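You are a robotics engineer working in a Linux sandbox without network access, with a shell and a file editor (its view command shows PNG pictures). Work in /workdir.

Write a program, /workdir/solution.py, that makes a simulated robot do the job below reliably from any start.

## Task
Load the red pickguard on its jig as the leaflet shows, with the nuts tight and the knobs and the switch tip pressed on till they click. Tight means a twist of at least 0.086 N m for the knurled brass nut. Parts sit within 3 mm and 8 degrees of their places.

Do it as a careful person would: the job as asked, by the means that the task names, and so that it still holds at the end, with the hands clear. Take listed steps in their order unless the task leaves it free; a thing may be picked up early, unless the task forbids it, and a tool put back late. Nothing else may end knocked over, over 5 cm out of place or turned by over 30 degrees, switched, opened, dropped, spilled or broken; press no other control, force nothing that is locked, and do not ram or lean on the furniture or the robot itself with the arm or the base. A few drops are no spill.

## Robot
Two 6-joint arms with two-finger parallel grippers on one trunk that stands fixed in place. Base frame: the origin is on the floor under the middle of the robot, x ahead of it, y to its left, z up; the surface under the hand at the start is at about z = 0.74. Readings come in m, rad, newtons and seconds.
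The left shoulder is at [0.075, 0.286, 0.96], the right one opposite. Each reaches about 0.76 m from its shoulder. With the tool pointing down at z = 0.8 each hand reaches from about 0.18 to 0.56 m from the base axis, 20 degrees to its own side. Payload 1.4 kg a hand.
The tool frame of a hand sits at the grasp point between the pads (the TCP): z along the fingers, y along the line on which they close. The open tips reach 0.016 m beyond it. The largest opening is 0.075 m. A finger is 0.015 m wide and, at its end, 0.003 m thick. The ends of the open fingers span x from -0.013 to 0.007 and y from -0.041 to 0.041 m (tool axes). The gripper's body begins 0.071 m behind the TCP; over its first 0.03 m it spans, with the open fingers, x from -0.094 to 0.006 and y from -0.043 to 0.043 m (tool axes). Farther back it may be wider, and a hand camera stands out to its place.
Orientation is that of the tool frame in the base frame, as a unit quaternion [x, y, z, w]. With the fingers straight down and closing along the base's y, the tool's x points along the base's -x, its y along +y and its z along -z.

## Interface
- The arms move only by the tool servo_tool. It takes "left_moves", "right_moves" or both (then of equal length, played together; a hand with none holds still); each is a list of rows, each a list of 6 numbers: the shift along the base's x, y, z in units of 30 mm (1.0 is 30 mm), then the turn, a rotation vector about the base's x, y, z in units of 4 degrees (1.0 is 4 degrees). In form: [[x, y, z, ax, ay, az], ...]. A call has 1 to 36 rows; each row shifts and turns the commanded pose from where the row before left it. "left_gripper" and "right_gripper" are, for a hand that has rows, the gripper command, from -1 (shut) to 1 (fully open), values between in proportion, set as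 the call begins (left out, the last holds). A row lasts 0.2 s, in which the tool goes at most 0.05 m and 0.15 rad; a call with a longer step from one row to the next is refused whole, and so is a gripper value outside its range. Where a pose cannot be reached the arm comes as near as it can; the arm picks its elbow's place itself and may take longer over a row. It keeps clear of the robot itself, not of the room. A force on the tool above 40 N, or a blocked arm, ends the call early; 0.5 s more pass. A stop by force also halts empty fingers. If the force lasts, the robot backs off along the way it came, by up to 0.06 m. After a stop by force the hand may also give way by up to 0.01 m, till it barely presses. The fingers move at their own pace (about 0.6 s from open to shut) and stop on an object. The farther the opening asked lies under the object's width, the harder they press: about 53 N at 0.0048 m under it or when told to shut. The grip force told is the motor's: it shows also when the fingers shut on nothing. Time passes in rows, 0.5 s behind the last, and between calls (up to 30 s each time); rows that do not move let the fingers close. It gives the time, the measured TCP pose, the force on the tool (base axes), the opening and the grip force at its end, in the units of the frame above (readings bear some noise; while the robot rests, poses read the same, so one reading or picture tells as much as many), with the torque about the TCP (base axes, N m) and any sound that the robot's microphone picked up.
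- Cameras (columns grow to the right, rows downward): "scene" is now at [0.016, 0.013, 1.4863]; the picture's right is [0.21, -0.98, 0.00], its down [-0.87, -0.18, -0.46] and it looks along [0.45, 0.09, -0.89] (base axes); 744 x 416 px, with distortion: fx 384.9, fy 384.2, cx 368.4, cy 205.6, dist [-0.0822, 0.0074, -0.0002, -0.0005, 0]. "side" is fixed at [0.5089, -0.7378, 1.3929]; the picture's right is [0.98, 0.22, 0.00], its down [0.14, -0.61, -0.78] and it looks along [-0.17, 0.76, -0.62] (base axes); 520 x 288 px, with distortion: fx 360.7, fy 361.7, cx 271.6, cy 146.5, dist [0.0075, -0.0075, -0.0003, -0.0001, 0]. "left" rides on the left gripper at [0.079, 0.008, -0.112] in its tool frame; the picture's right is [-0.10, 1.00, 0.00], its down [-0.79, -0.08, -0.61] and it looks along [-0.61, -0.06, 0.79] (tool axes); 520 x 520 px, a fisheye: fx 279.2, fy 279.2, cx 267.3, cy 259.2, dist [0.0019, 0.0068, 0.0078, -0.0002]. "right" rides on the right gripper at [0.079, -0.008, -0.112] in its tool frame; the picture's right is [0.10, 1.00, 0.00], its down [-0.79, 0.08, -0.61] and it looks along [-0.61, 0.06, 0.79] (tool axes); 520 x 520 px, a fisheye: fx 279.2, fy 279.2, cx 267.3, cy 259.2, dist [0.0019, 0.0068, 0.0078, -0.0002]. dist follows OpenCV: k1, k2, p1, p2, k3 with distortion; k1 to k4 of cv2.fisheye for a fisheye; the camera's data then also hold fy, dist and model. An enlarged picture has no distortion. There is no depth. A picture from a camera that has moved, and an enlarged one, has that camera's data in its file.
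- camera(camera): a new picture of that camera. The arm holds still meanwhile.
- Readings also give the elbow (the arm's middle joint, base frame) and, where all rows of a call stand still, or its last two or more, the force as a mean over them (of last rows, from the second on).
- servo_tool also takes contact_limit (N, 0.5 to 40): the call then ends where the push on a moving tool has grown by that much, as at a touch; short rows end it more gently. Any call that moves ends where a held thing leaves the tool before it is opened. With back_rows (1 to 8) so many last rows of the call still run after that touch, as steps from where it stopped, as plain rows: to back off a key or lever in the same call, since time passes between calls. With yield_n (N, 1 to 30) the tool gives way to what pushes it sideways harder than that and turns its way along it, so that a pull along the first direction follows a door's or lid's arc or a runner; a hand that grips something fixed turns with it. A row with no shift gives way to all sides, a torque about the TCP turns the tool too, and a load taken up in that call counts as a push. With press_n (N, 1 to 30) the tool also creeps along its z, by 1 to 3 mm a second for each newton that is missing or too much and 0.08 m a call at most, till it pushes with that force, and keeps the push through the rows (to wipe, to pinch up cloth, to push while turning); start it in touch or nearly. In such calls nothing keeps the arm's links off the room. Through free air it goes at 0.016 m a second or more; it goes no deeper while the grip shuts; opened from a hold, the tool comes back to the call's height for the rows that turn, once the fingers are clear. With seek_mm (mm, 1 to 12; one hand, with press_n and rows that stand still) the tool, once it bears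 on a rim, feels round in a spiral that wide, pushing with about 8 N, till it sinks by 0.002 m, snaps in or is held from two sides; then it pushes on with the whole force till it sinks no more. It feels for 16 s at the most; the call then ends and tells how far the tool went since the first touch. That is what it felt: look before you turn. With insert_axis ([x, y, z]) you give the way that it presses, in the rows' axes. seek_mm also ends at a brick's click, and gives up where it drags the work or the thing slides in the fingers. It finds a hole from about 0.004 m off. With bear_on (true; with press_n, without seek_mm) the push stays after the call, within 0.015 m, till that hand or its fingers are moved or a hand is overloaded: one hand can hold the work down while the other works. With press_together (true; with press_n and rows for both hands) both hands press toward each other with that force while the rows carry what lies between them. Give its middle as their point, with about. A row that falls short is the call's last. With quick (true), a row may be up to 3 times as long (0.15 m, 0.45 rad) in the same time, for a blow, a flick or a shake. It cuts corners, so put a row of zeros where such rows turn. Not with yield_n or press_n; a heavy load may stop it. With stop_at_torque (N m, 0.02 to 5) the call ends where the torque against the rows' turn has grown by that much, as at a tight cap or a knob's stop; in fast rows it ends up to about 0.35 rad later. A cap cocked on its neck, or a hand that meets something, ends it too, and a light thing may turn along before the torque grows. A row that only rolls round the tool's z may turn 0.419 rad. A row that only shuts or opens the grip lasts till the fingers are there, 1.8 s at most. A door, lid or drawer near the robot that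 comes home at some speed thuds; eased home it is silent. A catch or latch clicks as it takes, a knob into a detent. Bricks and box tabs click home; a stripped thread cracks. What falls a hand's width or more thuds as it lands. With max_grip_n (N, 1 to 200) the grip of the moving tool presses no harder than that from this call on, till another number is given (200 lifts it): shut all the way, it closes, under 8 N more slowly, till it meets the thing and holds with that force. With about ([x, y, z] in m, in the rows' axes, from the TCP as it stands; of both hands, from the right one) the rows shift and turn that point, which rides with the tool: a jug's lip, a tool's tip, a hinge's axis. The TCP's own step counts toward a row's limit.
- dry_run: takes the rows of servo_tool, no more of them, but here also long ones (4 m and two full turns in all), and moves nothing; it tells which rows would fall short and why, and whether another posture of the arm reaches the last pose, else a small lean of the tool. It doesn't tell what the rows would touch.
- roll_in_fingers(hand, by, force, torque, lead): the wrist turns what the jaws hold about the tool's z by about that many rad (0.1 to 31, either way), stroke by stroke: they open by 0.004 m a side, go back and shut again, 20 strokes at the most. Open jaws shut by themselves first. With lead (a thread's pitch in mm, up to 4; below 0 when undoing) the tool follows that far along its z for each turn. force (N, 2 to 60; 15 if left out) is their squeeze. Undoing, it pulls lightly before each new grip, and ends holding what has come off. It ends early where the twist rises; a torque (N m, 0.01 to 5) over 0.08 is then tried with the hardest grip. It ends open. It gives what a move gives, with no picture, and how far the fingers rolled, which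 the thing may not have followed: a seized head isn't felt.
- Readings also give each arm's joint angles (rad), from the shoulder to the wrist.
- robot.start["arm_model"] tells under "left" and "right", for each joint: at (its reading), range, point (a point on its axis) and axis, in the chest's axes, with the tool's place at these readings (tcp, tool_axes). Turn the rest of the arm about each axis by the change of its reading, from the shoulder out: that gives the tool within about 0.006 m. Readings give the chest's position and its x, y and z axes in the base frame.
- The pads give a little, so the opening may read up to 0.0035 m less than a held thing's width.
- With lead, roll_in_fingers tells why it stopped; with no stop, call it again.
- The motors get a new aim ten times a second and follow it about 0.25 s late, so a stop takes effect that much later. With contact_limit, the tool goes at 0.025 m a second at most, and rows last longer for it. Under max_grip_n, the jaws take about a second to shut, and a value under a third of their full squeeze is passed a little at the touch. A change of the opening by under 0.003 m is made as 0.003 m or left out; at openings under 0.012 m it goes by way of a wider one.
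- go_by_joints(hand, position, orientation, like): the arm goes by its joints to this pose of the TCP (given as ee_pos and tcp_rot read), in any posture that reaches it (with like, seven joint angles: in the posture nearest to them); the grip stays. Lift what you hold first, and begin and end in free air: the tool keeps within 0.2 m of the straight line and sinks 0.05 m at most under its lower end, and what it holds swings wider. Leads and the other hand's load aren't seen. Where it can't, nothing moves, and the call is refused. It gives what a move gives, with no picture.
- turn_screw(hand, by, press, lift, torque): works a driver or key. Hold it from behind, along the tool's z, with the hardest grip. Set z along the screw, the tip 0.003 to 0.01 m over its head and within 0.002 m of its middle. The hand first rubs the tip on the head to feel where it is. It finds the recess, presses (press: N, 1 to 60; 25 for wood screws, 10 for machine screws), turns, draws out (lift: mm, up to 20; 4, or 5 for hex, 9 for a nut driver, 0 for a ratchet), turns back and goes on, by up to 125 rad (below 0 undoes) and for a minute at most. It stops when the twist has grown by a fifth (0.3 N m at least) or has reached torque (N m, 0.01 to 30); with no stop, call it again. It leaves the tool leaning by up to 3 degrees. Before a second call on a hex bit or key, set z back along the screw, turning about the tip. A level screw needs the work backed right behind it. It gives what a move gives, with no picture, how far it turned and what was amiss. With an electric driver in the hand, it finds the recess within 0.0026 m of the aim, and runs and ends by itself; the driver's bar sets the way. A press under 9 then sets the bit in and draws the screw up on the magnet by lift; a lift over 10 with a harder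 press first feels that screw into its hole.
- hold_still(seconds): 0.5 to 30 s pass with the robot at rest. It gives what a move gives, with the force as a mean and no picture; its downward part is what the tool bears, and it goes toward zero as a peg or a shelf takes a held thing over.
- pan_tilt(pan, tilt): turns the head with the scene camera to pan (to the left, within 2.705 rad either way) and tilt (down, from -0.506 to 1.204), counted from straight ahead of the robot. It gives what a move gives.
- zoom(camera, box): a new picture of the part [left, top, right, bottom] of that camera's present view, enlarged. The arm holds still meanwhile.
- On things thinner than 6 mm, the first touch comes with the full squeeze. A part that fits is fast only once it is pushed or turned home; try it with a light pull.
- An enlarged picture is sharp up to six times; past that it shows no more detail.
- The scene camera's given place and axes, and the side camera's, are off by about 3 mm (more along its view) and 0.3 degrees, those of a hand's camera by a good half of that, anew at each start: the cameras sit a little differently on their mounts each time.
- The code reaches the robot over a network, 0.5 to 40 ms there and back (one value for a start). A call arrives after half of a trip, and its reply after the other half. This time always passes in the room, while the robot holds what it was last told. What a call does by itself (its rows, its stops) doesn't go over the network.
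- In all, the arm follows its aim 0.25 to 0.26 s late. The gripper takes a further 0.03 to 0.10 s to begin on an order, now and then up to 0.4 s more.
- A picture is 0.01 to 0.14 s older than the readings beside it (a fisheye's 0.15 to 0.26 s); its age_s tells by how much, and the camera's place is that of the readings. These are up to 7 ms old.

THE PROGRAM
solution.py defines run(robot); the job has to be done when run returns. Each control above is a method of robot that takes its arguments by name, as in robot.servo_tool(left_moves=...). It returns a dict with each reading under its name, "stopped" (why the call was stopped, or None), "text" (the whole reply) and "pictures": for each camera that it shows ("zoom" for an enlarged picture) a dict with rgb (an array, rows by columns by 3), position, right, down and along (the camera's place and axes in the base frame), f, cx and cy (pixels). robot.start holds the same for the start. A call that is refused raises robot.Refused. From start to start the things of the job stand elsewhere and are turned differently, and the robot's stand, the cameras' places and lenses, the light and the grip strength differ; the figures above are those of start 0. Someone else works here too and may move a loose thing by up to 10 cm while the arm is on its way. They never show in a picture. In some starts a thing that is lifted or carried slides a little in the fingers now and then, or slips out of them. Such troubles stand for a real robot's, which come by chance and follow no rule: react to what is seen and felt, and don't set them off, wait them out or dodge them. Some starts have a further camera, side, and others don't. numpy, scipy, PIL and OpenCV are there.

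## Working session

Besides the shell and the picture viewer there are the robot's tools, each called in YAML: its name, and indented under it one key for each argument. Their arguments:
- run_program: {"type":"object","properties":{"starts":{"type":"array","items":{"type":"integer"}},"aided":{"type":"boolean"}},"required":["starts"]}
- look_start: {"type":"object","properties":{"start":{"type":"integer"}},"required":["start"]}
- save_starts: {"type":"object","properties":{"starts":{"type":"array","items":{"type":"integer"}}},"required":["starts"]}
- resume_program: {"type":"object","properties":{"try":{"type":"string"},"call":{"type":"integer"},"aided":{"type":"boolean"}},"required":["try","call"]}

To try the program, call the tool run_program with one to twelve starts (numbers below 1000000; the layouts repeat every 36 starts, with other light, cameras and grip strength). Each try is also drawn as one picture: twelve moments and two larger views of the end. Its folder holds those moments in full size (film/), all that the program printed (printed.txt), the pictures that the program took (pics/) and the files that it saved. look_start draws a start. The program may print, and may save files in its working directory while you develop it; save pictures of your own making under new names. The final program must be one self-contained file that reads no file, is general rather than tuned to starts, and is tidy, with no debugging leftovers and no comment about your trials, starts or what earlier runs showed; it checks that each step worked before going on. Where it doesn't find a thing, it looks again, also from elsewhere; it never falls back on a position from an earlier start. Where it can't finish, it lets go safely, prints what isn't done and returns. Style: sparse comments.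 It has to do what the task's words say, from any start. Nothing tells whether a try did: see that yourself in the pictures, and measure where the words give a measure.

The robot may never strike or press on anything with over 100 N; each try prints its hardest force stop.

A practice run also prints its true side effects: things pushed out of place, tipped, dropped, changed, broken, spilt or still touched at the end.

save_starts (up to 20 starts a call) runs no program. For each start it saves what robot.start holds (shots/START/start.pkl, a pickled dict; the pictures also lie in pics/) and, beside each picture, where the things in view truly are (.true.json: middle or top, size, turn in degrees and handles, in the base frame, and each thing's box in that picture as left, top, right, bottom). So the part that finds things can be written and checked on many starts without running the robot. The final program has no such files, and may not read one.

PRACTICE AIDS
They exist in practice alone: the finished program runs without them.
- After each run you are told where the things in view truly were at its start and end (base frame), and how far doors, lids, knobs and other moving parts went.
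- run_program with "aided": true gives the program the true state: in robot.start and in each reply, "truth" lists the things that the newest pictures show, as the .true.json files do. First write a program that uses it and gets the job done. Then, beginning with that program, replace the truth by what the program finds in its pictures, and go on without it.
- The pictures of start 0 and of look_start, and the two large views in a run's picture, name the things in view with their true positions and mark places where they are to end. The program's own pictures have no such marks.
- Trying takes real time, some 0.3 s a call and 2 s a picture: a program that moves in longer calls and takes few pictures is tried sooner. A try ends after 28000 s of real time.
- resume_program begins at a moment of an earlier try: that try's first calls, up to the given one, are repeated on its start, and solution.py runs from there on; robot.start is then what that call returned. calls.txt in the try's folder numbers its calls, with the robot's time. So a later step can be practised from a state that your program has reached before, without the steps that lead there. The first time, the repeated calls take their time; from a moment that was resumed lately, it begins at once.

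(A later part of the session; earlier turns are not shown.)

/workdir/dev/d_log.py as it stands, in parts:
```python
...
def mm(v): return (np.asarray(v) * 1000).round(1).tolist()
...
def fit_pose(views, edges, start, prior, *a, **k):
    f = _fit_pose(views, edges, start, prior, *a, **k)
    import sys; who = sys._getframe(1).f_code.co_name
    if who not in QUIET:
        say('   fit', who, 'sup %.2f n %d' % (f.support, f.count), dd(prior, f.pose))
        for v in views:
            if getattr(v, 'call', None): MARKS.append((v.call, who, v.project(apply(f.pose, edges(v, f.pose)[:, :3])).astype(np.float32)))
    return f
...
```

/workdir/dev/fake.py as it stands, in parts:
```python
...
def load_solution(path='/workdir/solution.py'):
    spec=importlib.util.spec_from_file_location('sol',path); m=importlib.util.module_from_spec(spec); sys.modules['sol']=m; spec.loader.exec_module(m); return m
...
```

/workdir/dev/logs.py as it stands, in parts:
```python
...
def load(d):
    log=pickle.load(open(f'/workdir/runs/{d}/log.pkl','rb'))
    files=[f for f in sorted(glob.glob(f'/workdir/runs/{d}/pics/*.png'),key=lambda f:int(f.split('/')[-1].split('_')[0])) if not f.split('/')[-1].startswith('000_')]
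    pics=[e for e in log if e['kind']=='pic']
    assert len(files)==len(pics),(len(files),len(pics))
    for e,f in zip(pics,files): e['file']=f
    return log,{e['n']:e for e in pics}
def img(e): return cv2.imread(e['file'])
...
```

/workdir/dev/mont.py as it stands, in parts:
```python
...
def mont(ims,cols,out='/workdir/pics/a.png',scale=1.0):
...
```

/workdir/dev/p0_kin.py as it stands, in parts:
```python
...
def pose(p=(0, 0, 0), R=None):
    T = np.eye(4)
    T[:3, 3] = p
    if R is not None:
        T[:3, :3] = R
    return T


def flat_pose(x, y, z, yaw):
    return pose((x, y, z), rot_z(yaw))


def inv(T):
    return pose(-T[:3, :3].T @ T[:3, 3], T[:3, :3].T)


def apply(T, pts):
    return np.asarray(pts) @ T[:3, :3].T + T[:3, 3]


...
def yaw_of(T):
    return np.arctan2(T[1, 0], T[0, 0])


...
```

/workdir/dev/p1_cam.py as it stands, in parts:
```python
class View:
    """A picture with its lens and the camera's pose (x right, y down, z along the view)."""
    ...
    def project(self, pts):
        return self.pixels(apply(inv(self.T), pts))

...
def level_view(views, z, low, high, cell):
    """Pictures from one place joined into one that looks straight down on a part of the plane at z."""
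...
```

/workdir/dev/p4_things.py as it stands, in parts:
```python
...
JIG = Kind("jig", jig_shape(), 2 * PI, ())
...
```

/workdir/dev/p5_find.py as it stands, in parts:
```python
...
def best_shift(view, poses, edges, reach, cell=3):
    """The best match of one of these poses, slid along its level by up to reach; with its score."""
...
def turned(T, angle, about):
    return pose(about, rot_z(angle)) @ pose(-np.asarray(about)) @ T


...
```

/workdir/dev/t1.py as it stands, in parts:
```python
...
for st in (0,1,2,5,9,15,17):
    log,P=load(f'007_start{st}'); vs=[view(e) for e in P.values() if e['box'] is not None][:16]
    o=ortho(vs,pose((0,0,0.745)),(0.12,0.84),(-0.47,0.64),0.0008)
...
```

View /workdir/pics/a.png

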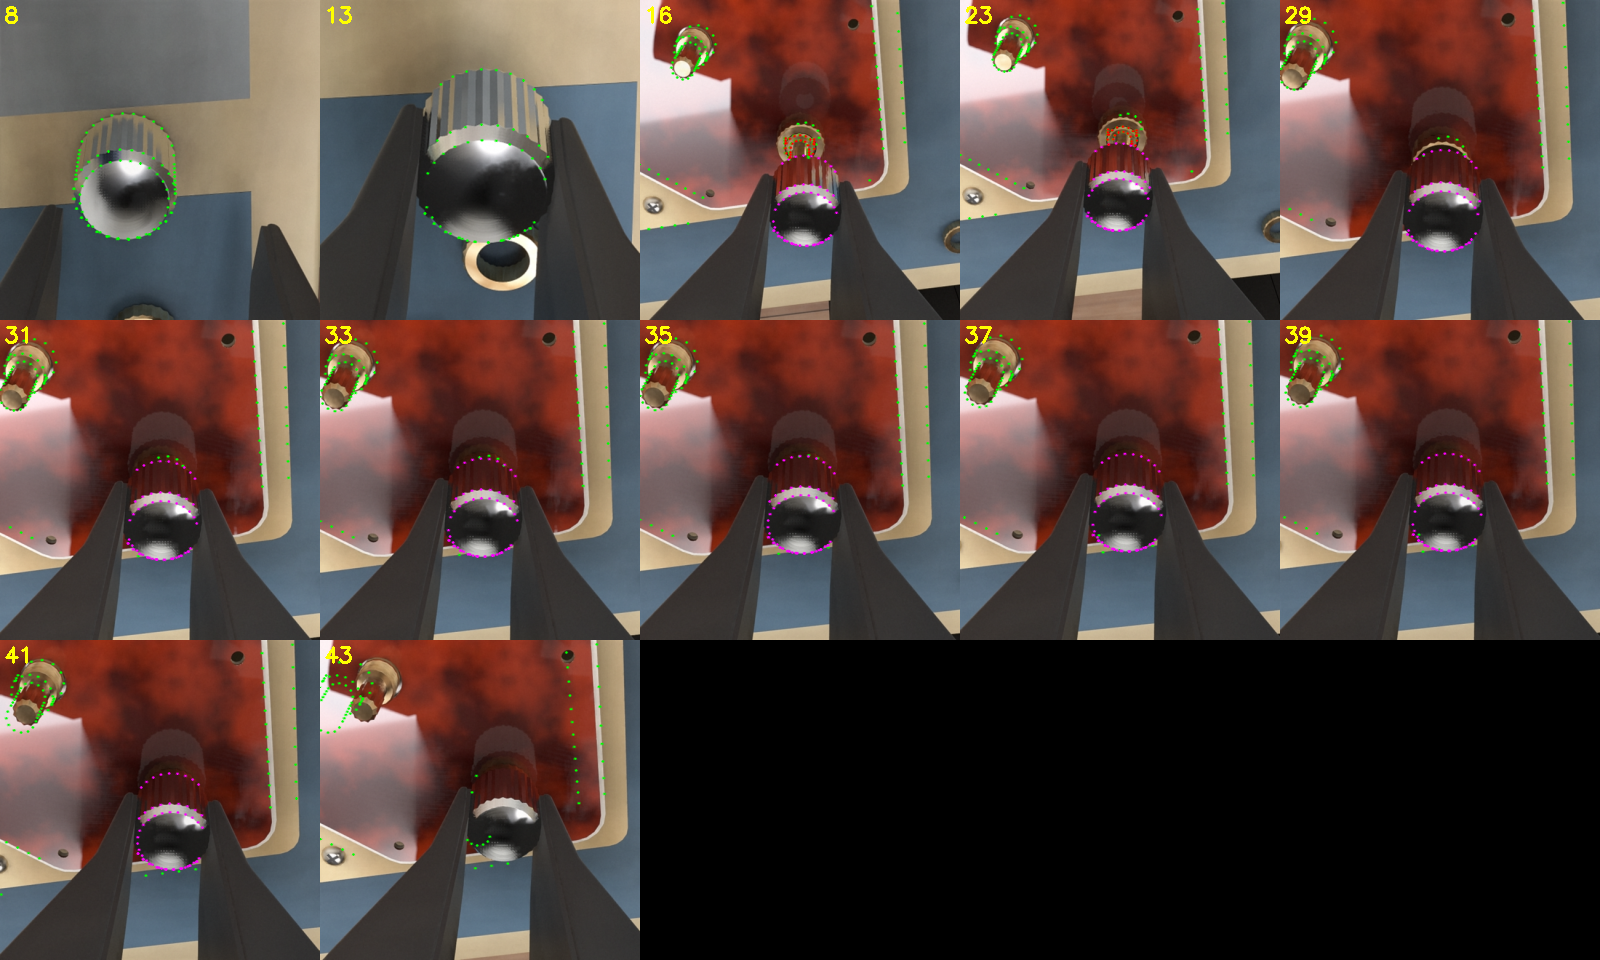

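```bash
cd /workdir/dev
cat x3.py | head -30; cat logs.py mont.py t2.py | head -70
```

```text
PARK={'left':np.array([1.9,0.2,1.55,1.39,0,0]),'right':np.array([-1.9,0.2,1.55,1.39,0,0])}
def run(robot):
    g=Rig(robot)
    g.play({k:g.jpath(k,PARK[k]) for k in SIDES})
    g.head(0.12,1.05)
    v=View(g.pic('scene'))
    u=v.project(np.array([[0.12,0.62,0.75],[0.12,-0.45,0.75],[0.84,0.55,0.75],[0.84,-0.45,0.75]]))
    lo,hi=u.min(0),u.max(0); w=186*v.f[0]/385*1.03; h=w*416/744
    print(lo,hi,v.f)
    nx,ny=int(np.ceil((hi[0]-lo[0]-20)/(w-20))),int(np.ceil((hi[1]-lo[1]-20)/(h-20)))
    for y in np.linspace(lo[1],hi[1]-h,ny):
        for x in np.linspace(lo[0],hi[0]-w,nx): g.pic('scene',[max(x,0),y,min(x+w,744),min(y+h,416)])
    if abs(robot.start['left_ee_pos'][0]-0.3229)<2e-4:
        k='left'; c=np.array([0.3,0.0,1.1]); d=c-v.T[:3,3]; d/=norm(d)
        z=np.array([0,-1.,0]); z-=d*(z@d); z/=norm(z)
        for y in (-d,np.cross(d,z),-np.cross(d,z)):
            T=pose(c,np.array([np.cross(y,z),y,z]).T)
            if g.go(k,T):
                for gr in (1,-1):
                    g.play({k:[T]*4},left_gripper=gr)
                    u=v.project(c); g.pic('scene',[u[0]-200,u[1]-70,u[0]+48,u[1]+70]); g.pic('scene',[u[0]-90,u[1]-35,u[0]+34,u[1]+35])
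    g.save()
import pickle,glob,cv2,numpy as np
def load(d):
    log=pickle.load(open(f'/workdir/runs/{d}/log.pkl','rb'))
    files=[f for f in sorted(glob.glob(f'/workdir/runs/{d}/pics/*.png'),key=lambda f:int(f.split('/')[-1].split('_')[0])) if not f.split('/')[-1].startswith('000_')]
    pics=[e for e in log if e['kind']=='pic']
    assert len(files)==len(pics),(len(files),len(pics))
    for e,f in zip(pics,files): e['file']=f
    return log,{e['n']:e for e in pics}
def img(e): return cv2.imread(e['file'])
def show(d,ns,cols,scale=1.0,out='/workdir/pics/a.png'):
    from mont import mont
    log,P=load(d); ims=[]
    for n in ns:
        im=img(P[n]); cv2.putText(im,str(n),(4,22),0,0.8,(0,255,255),2); ims.append(im)
    mont(ims,cols,out,scale)
from p0_kin import *
exec(open('/workdir/dev/p1_cam.py').read())
def view(e):
    return View(dict(e['data'],rgb=img(e)[:,:,::-1]))
def ortho(views,T,xr,yr,res):
    X,Y=np.meshgrid(np.arange(xr[1],xr[0],-res),np.arange(yr[1],yr[0],-res),indexing='ij')
    P=apply(T,np.stack([X,Y,0*X],-1)); out=np.zeros(X.shape+(3,),np.uint8); best=np.zeros(X.shape)
    for v in views:
        uv=v.project(P); m=np.minimum(np.minimum(uv[...,0],v.w-1-uv[...,0]),np.minimum(uv[...,1],v.h-1-uv[...,1]))
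        s=v.sample(uv); k=m>best; out[k]=s[k]; best[k]=m[k]
    return out
for _f in ('p2_shape','p3_fit'): exec(open(f'/workdir/dev/{_f}.py').read())
def draw(v,T,samples,im=None,col=(0,255,0),k=1):
    if im is None: im=cv2.resize(v.rgb[:,:,::-1],None,fx=k,fy=k,interpolation=cv2.INTER_CUBIC)
    for u in (v.project(apply(T,samples[:,:3]))+0.5)*k-0.5:
        if abs(u).max()<5000: cv2.circle(im,(int(u[0]*16),int(u[1]*16)),12,col,-1,cv2.LINE_AA,4)
    return im
import cv2,numpy as np,sys
def mont(ims,cols,out='/workdir/pics/a.png',scale=1.0):
    ims=[cv2.imread(i) if isinstance(i,str) else i for i in ims]
    ims=[cv2.resize(i,None,fx=scale,fy=scale,interpolation=cv2.INTER_AREA if scale<1 else cv2.INTER_CUBIC) if scale!=1 else i for i in ims]
    h=max(i.shape[0] for i in ims); w=max(i.shape[1] for i in ims)
    rows=(len(ims)+cols-1)//cols
    M=np.zeros((rows*h,cols*w,3),np.uint8)
    for k,i in enumerate(ims):
        if i.ndim==2: i=cv2.cvtColor(i,cv2.COLOR_GRAY2BGR)
        M[k//cols*h:k//cols*h+i.shape[0],k%cols*w:k%cols*w+i.shape[1]]=i
    cv2.imwrite(out,M)
if __name__=='__main__':
    import glob
    d=sys.argv[1]; cols=int(sys.argv[2]); sc=float(sys.argv[3])
    ims=[]
    for n in sys.argv[4:]:
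        for f in sorted(glob.glob(f'/workdir/runs/{d}/pics/{int(n):03d}_*.png')):
            im=cv2.imread(f); cv2.putText(im,n,(4,22),0,0.8,(0,255,255),2); ims.append(im)
    mont(ims,cols,scale=sc)
import json,glob,numpy as np
from p0_kin import *
def truth(st):
    out={}
    for f in glob.glob(f'/workdir/shots/{st}/pics/*.true.json'):
        for t in json.load(open(f))['things']: out[(t['name'],tuple(t['centre']))]=t
    return list(out.values())
if __name__=='__main__':
  for st in range(18):
    T=truth(st); g=[t for t in T if 'pickguard' in t['name']][0]; J=np.array(g['centre'][:2])+[0,-0.24]
    d=lambda p,k:norm(np.array(p[:2])-ARM_ROOT[k][:2])
    far=sorted([(round(min(d(t['centre'],k) for k in SIDES),3),t['name'].split()[-1],t['centre'][:2],int(t['yaw'])) for t in T])[::-1][:2]
    near=min(T,key=lambda t:t['centre'][0])
    print(st,len(T),'J',J.round(2),'coil1 L/R %.2f %.2f'%tuple(d(J+[.082,.034],k) for k in SIDES),'pot1 %.2f %.2f'%tuple(d(J+[-.038,-.039],k) for k in SIDES),far,near['name'].split()[-1],near['centre'][:2])
```

```bash
cd /workdir/dev; cat > sv.py <<'E'
# offline survey data from runs/007
import sys,pickle,numpy as np,cv2
from fake import load_solution
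import logs
from t2 import truth
from mont import mont
def scene_views(m,st):
    log,P=logs.load(f'007_start{st}'); es=[e for e in P.values()][:17]
    return [m.View(dict(e['data'],rgb=logs.img(e)[:,:,::-1])) for e in es]
def jig_of(m,vs):
    wide=vs[0]; T=m.flat_pose(0.45,0.1,m.JIG_TOP,0)
    flat=m.level_view([wide],m.JIG_TOP,(0.1,-0.5),(0.85,0.7),0.0015)
    start=m.best_shift(flat,[m.turned(T,a,T[:3,3]) for a in np.arange(-5,6)*0.03],lambda *_:m.JIG.shape.edges,0.35,2)[1]
    f=m.fit_pose(vs[1:],lambda *_:m.JIG.shape.edges,start,start,[0.01,0.01,0.01,0.008,0.008,0.03],(16,12,8,5,3,2.5))
    J=m.flat_pose(*f.pose[:2,3],m.JIG_TOP,m.yaw_of(f.pose)); E=J@m.inv(f.pose)
    for v in vs: v.T=E@v.T
    return J
if __name__=='__main__':
    m=load_solution('/workdir/dev/lib.py'); ims=[]
    for st in map(int,sys.argv[1:]):
        vs=scene_views(m,st); J=jig_of(m,vs)
        f=m.level_view(vs[1:],m.TABLE,J[:2,3]+[-0.27,-0.46],J[:2,3]+[0.42,0.44],0.0011); ims.append(f.rgb[:,:,::-1].copy()); cv2.putText(ims[-1],str(st),(4,22),0,0.8,(0,0,255),2)
    mont(ims,2)
E
cat > lib.sh <<'E'
cd /workdir/dev; cat p[0-9]*.py > lib.py
E
bash lib.sh; python sv.py 0 1 2 5
```

```text
(no output)
```

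View /workdir/pics/a.png

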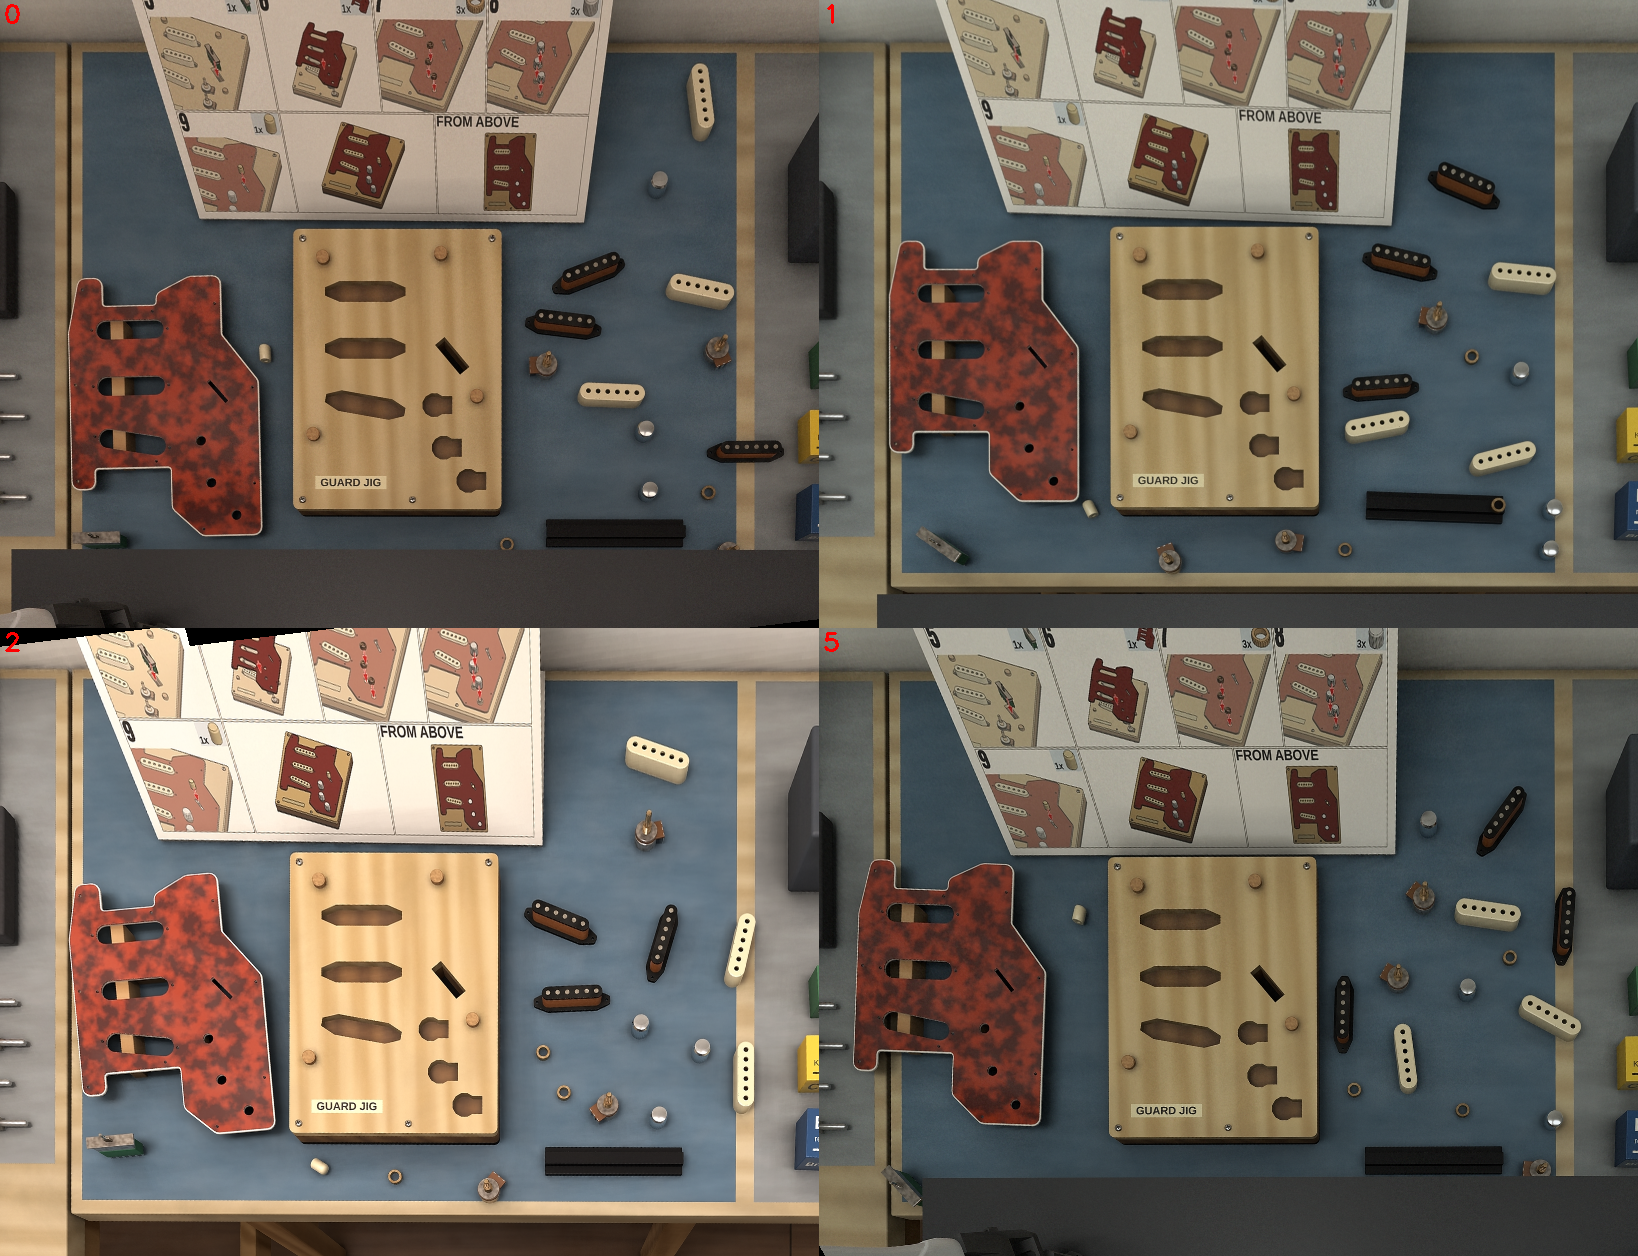

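```bash
cd /workdir/dev; python t2.py | cut -c1-200; cat t7.py; cat > lf.py <<'E'
from sv import *
from scipy.optimize import least_squares
m=load_solution('/workdir/dev/lib.py'); ims=[]
for st in (0,1,17):
    vs=scene_views(m,st); J=jig_of(m,vs); print(J[:3,3]); ims.append(cv2.resize(vs[0].rgb[:260,:,::-1],None,fx=2,fy=2,interpolation=cv2.INTER_CUBIC))
mont(ims,1)
E
python lf.py
```

```text
0 16 J [0.34 0.09] coil1 L/R 0.40 0.56 pot1 0.34 0.43 [(0.617, 'cover', [0.674, -0.242], 7), (0.464, 'coil', [0.489, -0.122], -69)] nut [0.17, -0.149]
1 16 J [0.42 0.14] coil1 L/R 0.46 0.65 pot1 0.38 0.52 [(0.597, 'coil', [0.633, -0.134], -113), (0.544, 'coil', [0.55, -0.064], -103)] potentiometer [0.226, 0.188]
2 16 J [0.46 0.18] coil1 L/R 0.49 0.71 pot1 0.39 0.58 [(0.71, 'cover', [0.74, -0.095], 71), (0.637, 'potentiometer', [0.66, -0.087], -77)] potentiometer [0.275, 0.084]
3 16 J [0.47 0.06] coil1 L/R 0.54 0.63 pot1 0.47 0.49 [(0.617, 'coil', [0.674, -0.241], -88), (0.566, 'potentiometer', [0.62, -0.217], 160)] potentiometer [0.274, -0.041]
4 16 J [0.48 0.01] coil1 L/R 0.56 0.61 pot1 0.50 0.47 [(0.574, 'coil', [0.61, -0.137], 95), (0.538, 'cover', [0.597, -0.275], -174)] knob [0.262, -0.298]
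5 16 J [0.38 0.23] coil1 L/R 0.41 0.69 pot1 0.31 0.56 [(0.571, 'knob', [0.571, -0.045], -32), (0.545, 'coil', [0.577, -0.126], 144)] switch [0.174, 0.515]
6 16 J [0.42 0.09] coil1 L/R 0.48 0.62 pot1 0.41 0.48 [(0.566, 'cover', [0.623, -0.239], -86), (0.516, 'coil', [0.571, -0.225], -115)] nut [0.214, -0.066]
7 16 J [ 0.42 -0.01] coil1 L/R 0.52 0.55 pot1 0.47 0.41 [(0.616, 'coil', [0.676, -0.303], -73), (0.499, 'cover', [0.551, -0.389], 147)] potentiometer [0.231, -0.134]
8 16 J [0.47 0.08] coil1 L/R 0.52 0.64 pot1 0.45 0.50 [(0.653, 'coil', [0.708, -0.219], 47), (0.566, 'coil', [0.605, -0.148], -93)] nut [0.273, 0.231]
9 16 J [ 0.52 -0.01] coil1 L/R 0.61 0.63 pot1 0.55 0.49 [(0.668, 'cover', [0.726, -0.347], -92), (0.551, 'cover', [0.603, -0.394], 1)] potentiometer [0.322, 0.002]
10 16 J [0.42 0.14] coil1 L/R 0.46 0.65 pot1 0.38 0.52 [(0.64, 'coil', [0.681, -0.147], 119), (0.548, 'knob', [0.577, -0.119], -116)] switch [0.225, 0.262]
11 16 J [0.44 0.14] coil1 L/R 0.48 0.66 pot1 0.39 0.52 [(0.681, 'potentiometer', [0.716, -0.118], -111), (0.567, 'cover', [0.602, -0.132], 6)] knob [0.209, -0.145]
12 16 J [0.42 0.03] coil1 L/R 0.50 0.57 pot1 0.44 0.43 [(0.555, 'cover', [0.615, -0.297], 12), (0.515, 'coil', [0.554, -0.155], -97)] switch [0.23, 0.261]
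13 16 J [0.48 0.04] coil1 L/R 0.55 0.62 pot1 0.48 0.48 [(0.598, 'cover', [0.657, -0.268], -106), (0.579, 'coil', [0.637, -0.345], -21)] potentiometer [0.284, -0.336]
14 16 J [0.42 0.04] coil1 L/R 0.49 0.58 pot1 0.44 0.44 [(0.616, 'cover', [0.676, -0.314], 151), (0.616, 'cover', [0.668, -0.2], 167)] nut [0.22, 0.048]
15 16 J [0.52 0.04] coil1 L/R 0.59 0.66 pot1 0.52 0.52 [(0.66, 'cover', [0.719, -0.333], 75), (0.61, 'coil', [0.658, -0.178], -87)] nut [0.319, -0.236]
16 16 J [0.48 0.11] coil1 L/R 0.52 0.67 pot1 0.44 0.53 [(0.66, 'knob', [0.715, -0.222], 64), (0.653, 'potentiometer', [0.697, -0.156], 74)] potentiometer [0.282, 0.103]
17 16 J [0.52 0.19] coil1 L/R 0.55 0.76 pot1 0.45 0.62 [(0.749, 'coil', [0.777, -0.084], 121), (0.649, 'coil', [0.651, -0.033], -96)] knob [0.313, -0.052]
from fake import *
import json,time
m=load_solution()
from t2 import truth
class R:
    fake=True; Refused=Exception
    start=pickle.load(open('../shots/6/start.pkl','rb'))
for st in map(int,sys.argv[1:]):
    R.start=pickle.load(open(f'../shots/{st}/start.pkl','rb')); R.start['truth']=truth(st); m.TAP=m.Tap(R)
    job=m.Job(m.TAP); g=[t for t in truth(st) if 'guard' in t['name']][0]
    job.jig=m.Thing(m.JIG,m.flat_pose(g['centre'][0],g['centre'][1]-0.24,m.JIG_TOP,0)); job.mounted=[job.jig]; job.scene_error=np.eye(4); job.survey()
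    print('\n',st,end=' ')
    for step in m.STEPS:
        seat=job.jig.pose@m.flat_pose(step.spot[0]*.001,step.spot[1]*.001,step.seat*.001,np.radians(step.spot[2]))
        spare=max(0,1-step.seat-min(g.tips for g in step.kind.grips))*.001; goals=np.array([seat@m.pose((0,0,spare),m.rot_z(a)) for a in np.arange(0,6.27,step.kind.period)])
        thing=min((t for t in job.loose if t.kind is step.kind),key=lambda t:t.pose[0,3]); G=m.upright_grasps(step.kind); out=[]; t0=time.time()
        for i in range(4):
            relief=m.Relief(job.ground,[o for o in job.things() if o not in (thing,job.beneath(step,seat))])
            leg=m.plan_legs(job.arms,G,thing.pose,goals,job.free_spots(thing,relief),relief)
            if leg is None: out.append('NONE'); break
            a=leg.arm; a.q=m.PARKED[a.side]; q=a.joints(m.above(thing.pose@leg.grasp,m.HOVER)); p=m.route(a,q,job.relief(),0.03)
            out.append(f'{a.side[0]} w{leg.width*1000:.0f} L{np.degrees(np.arcsin(-leg.grasp[2,0])):.0f}'); thing.pose=leg.goal
            if leg.final: break
        job.loose.remove(thing); thing.pose=seat; job.mounted.append(thing); print(step.kind.name[:3],'>'.join(out),end=' | ')
[0.37170864 0.08637328 0.77      ]
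[0.41885475 0.13873223 0.77      ]
[0.52194162 0.18576384 0.77      ]
```

View /workdir/pics/a.png

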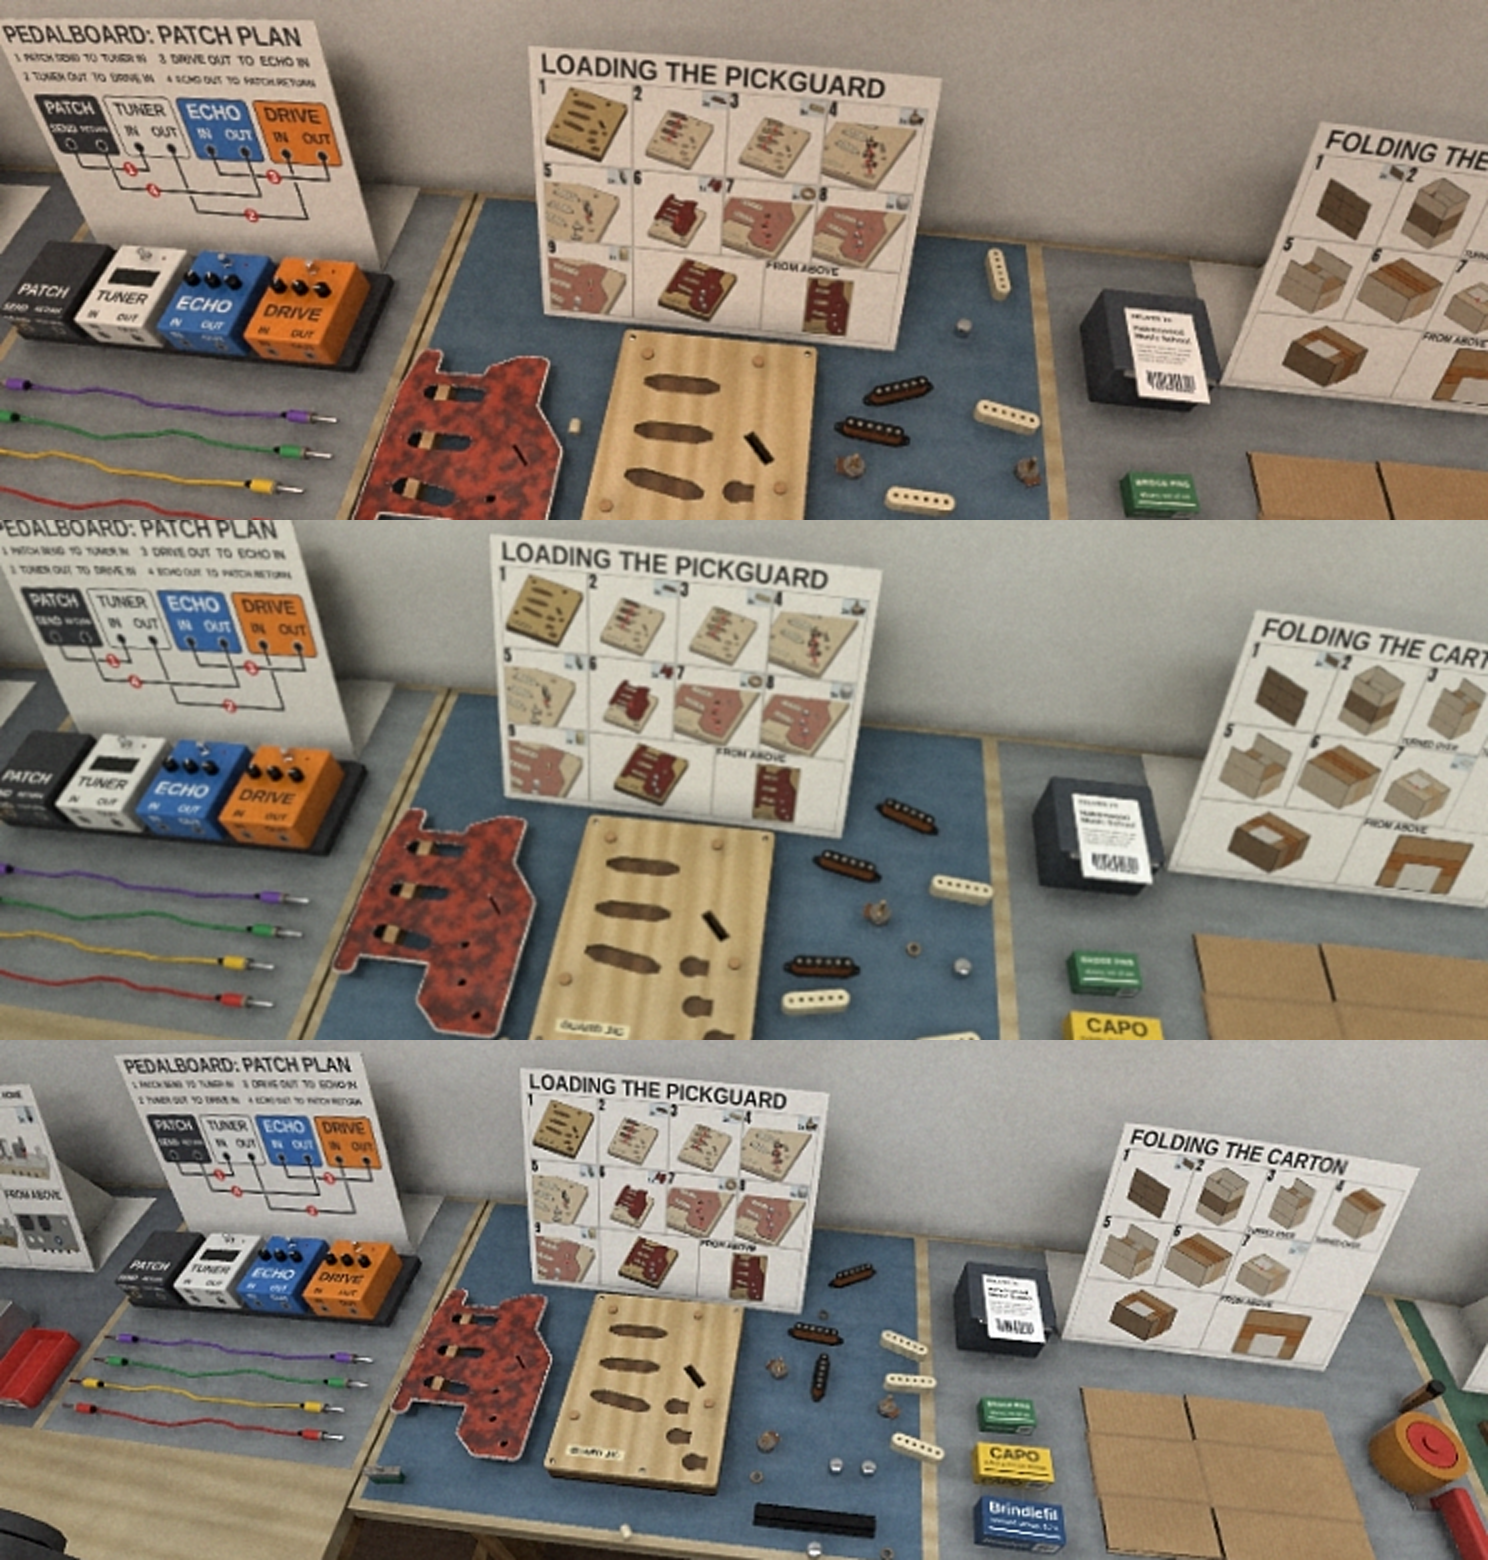

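```bash
cd /workdir/dev; cat > lf.py <<'E'
from sv import *
from scipy.optimize import least_squares
np.set_printoptions(precision=1,suppress=True)
m=load_solution('/workdir/dev/lib.py')
C={0:[(545,314),(895,351),(941,78),(529,46)],1:[(505,797-520),(842,838-520),(881,569-520),(490,534-520)],17:[(533,1283-1040),(802,1312-1040),(829,1093-1040),(521,1067-1040)]}
def ray(v,uv,z):
    return least_squares(lambda p:v.project(np.r_[p,z])-((np.array(uv)+.5)/2-.5),[0.5,0]).x
for st in C:
    vs=scene_views(m,st); J=jig_of(m,vs); v=vs[0]; uv=(np.array(C[st])+.5)/2-.5
    def f(p):
        x,y,a,w,d,h=p; P=m.apply(m.flat_pose(x,y,m.TABLE,a),[[0,w/2,0],[0,-w/2,0],[d,-w/2,h],[d,w/2,h]]); return (v.project(P)-uv).ravel()
    r=least_squares(f,[J[0,3]+.15,J[1,3],0,.42,.1,.25]); print(st,(r.x-np.r_[J[:2,3],0,0,0,0])*1000,np.abs(r.fun).max())
    if st==0:
        for name,u,z in [('mail bl',(1089,400),0),('mail back',(1082,325),0),('mail top',(1094,290),.06),('mail top',(1094,290),.08),('mail top',(1094,290),.1),('green',(1122,508),0),('pedal',(355,372),0),('pedal',(393,282),0),('plug',(336,420),0.004),('leaf2',(1222,385),0)]: print(name,(ray(v,u,m.TABLE+z)-J[:2,3])*1000)
    if st==17:
        for name,u,z in [('mail bl',(958,1350),0),('mail back',(953,1288),0),('mail top',(963,1262),.06),('mail top',(963,1262),.08),('green',(978,1425),0),('green top',(980,1398),0.025),('yel',(974,1478),0),('yel top',(977,1443),.03),('blue',(974,1540),0),('bluetop',(977,1491),.035)]: print(name,(ray(v,(u[0],u[1]-1040),m.TABLE+z)-J[:2,3])*1000)
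E
python lf.py; python - <<'E'
import cv2,glob
im=cv2.imread('/workdir/runs/017_start10/film/11_672s.png'); 
a=cv2.resize(im[130:300,140:520],None,fx=4,fy=4,interpolation=cv2.INTER_CUBIC)
cv2.imwrite('/workdir/pics/a.png',a)
E
```

```text
0 [177.9  10.  -10.6 422.  152.7 260.9] 0.3687535339722672
mail bl [ 134.4 -426.1]
mail back [ 241.4 -429.3]
mail top [ 246.7 -421.2]
mail top [ 229.4 -411.3]
mail top [ 212.1 -401.5]
green [   2.6 -448.2]
pedal [ 73.1 426.9]
pedal [209.1 427.8]
plug [  6.  422.8]
leaf2 [ 174.6 -590.4]
1 [179.7  22.4 -31.6 422.6 153.9 260.7] 0.49035729170515197
17 [180.7  17.5 -33.9 423.1 153.3 260.4] 0.5834457775761166
mail bl [ 131.2 -427.8]
mail back [ 256.1 -427.2]
mail top [ 250.7 -425.1]
mail top [ 228.7 -417.8]
green [   2.5 -448.4]
green top [  29.8 -444.9]
yel [ -81.1 -437.7]
yel top [ -46.  -434.2]
blue [-169.  -432.7]
bluetop [-118.8 -428.1]
```

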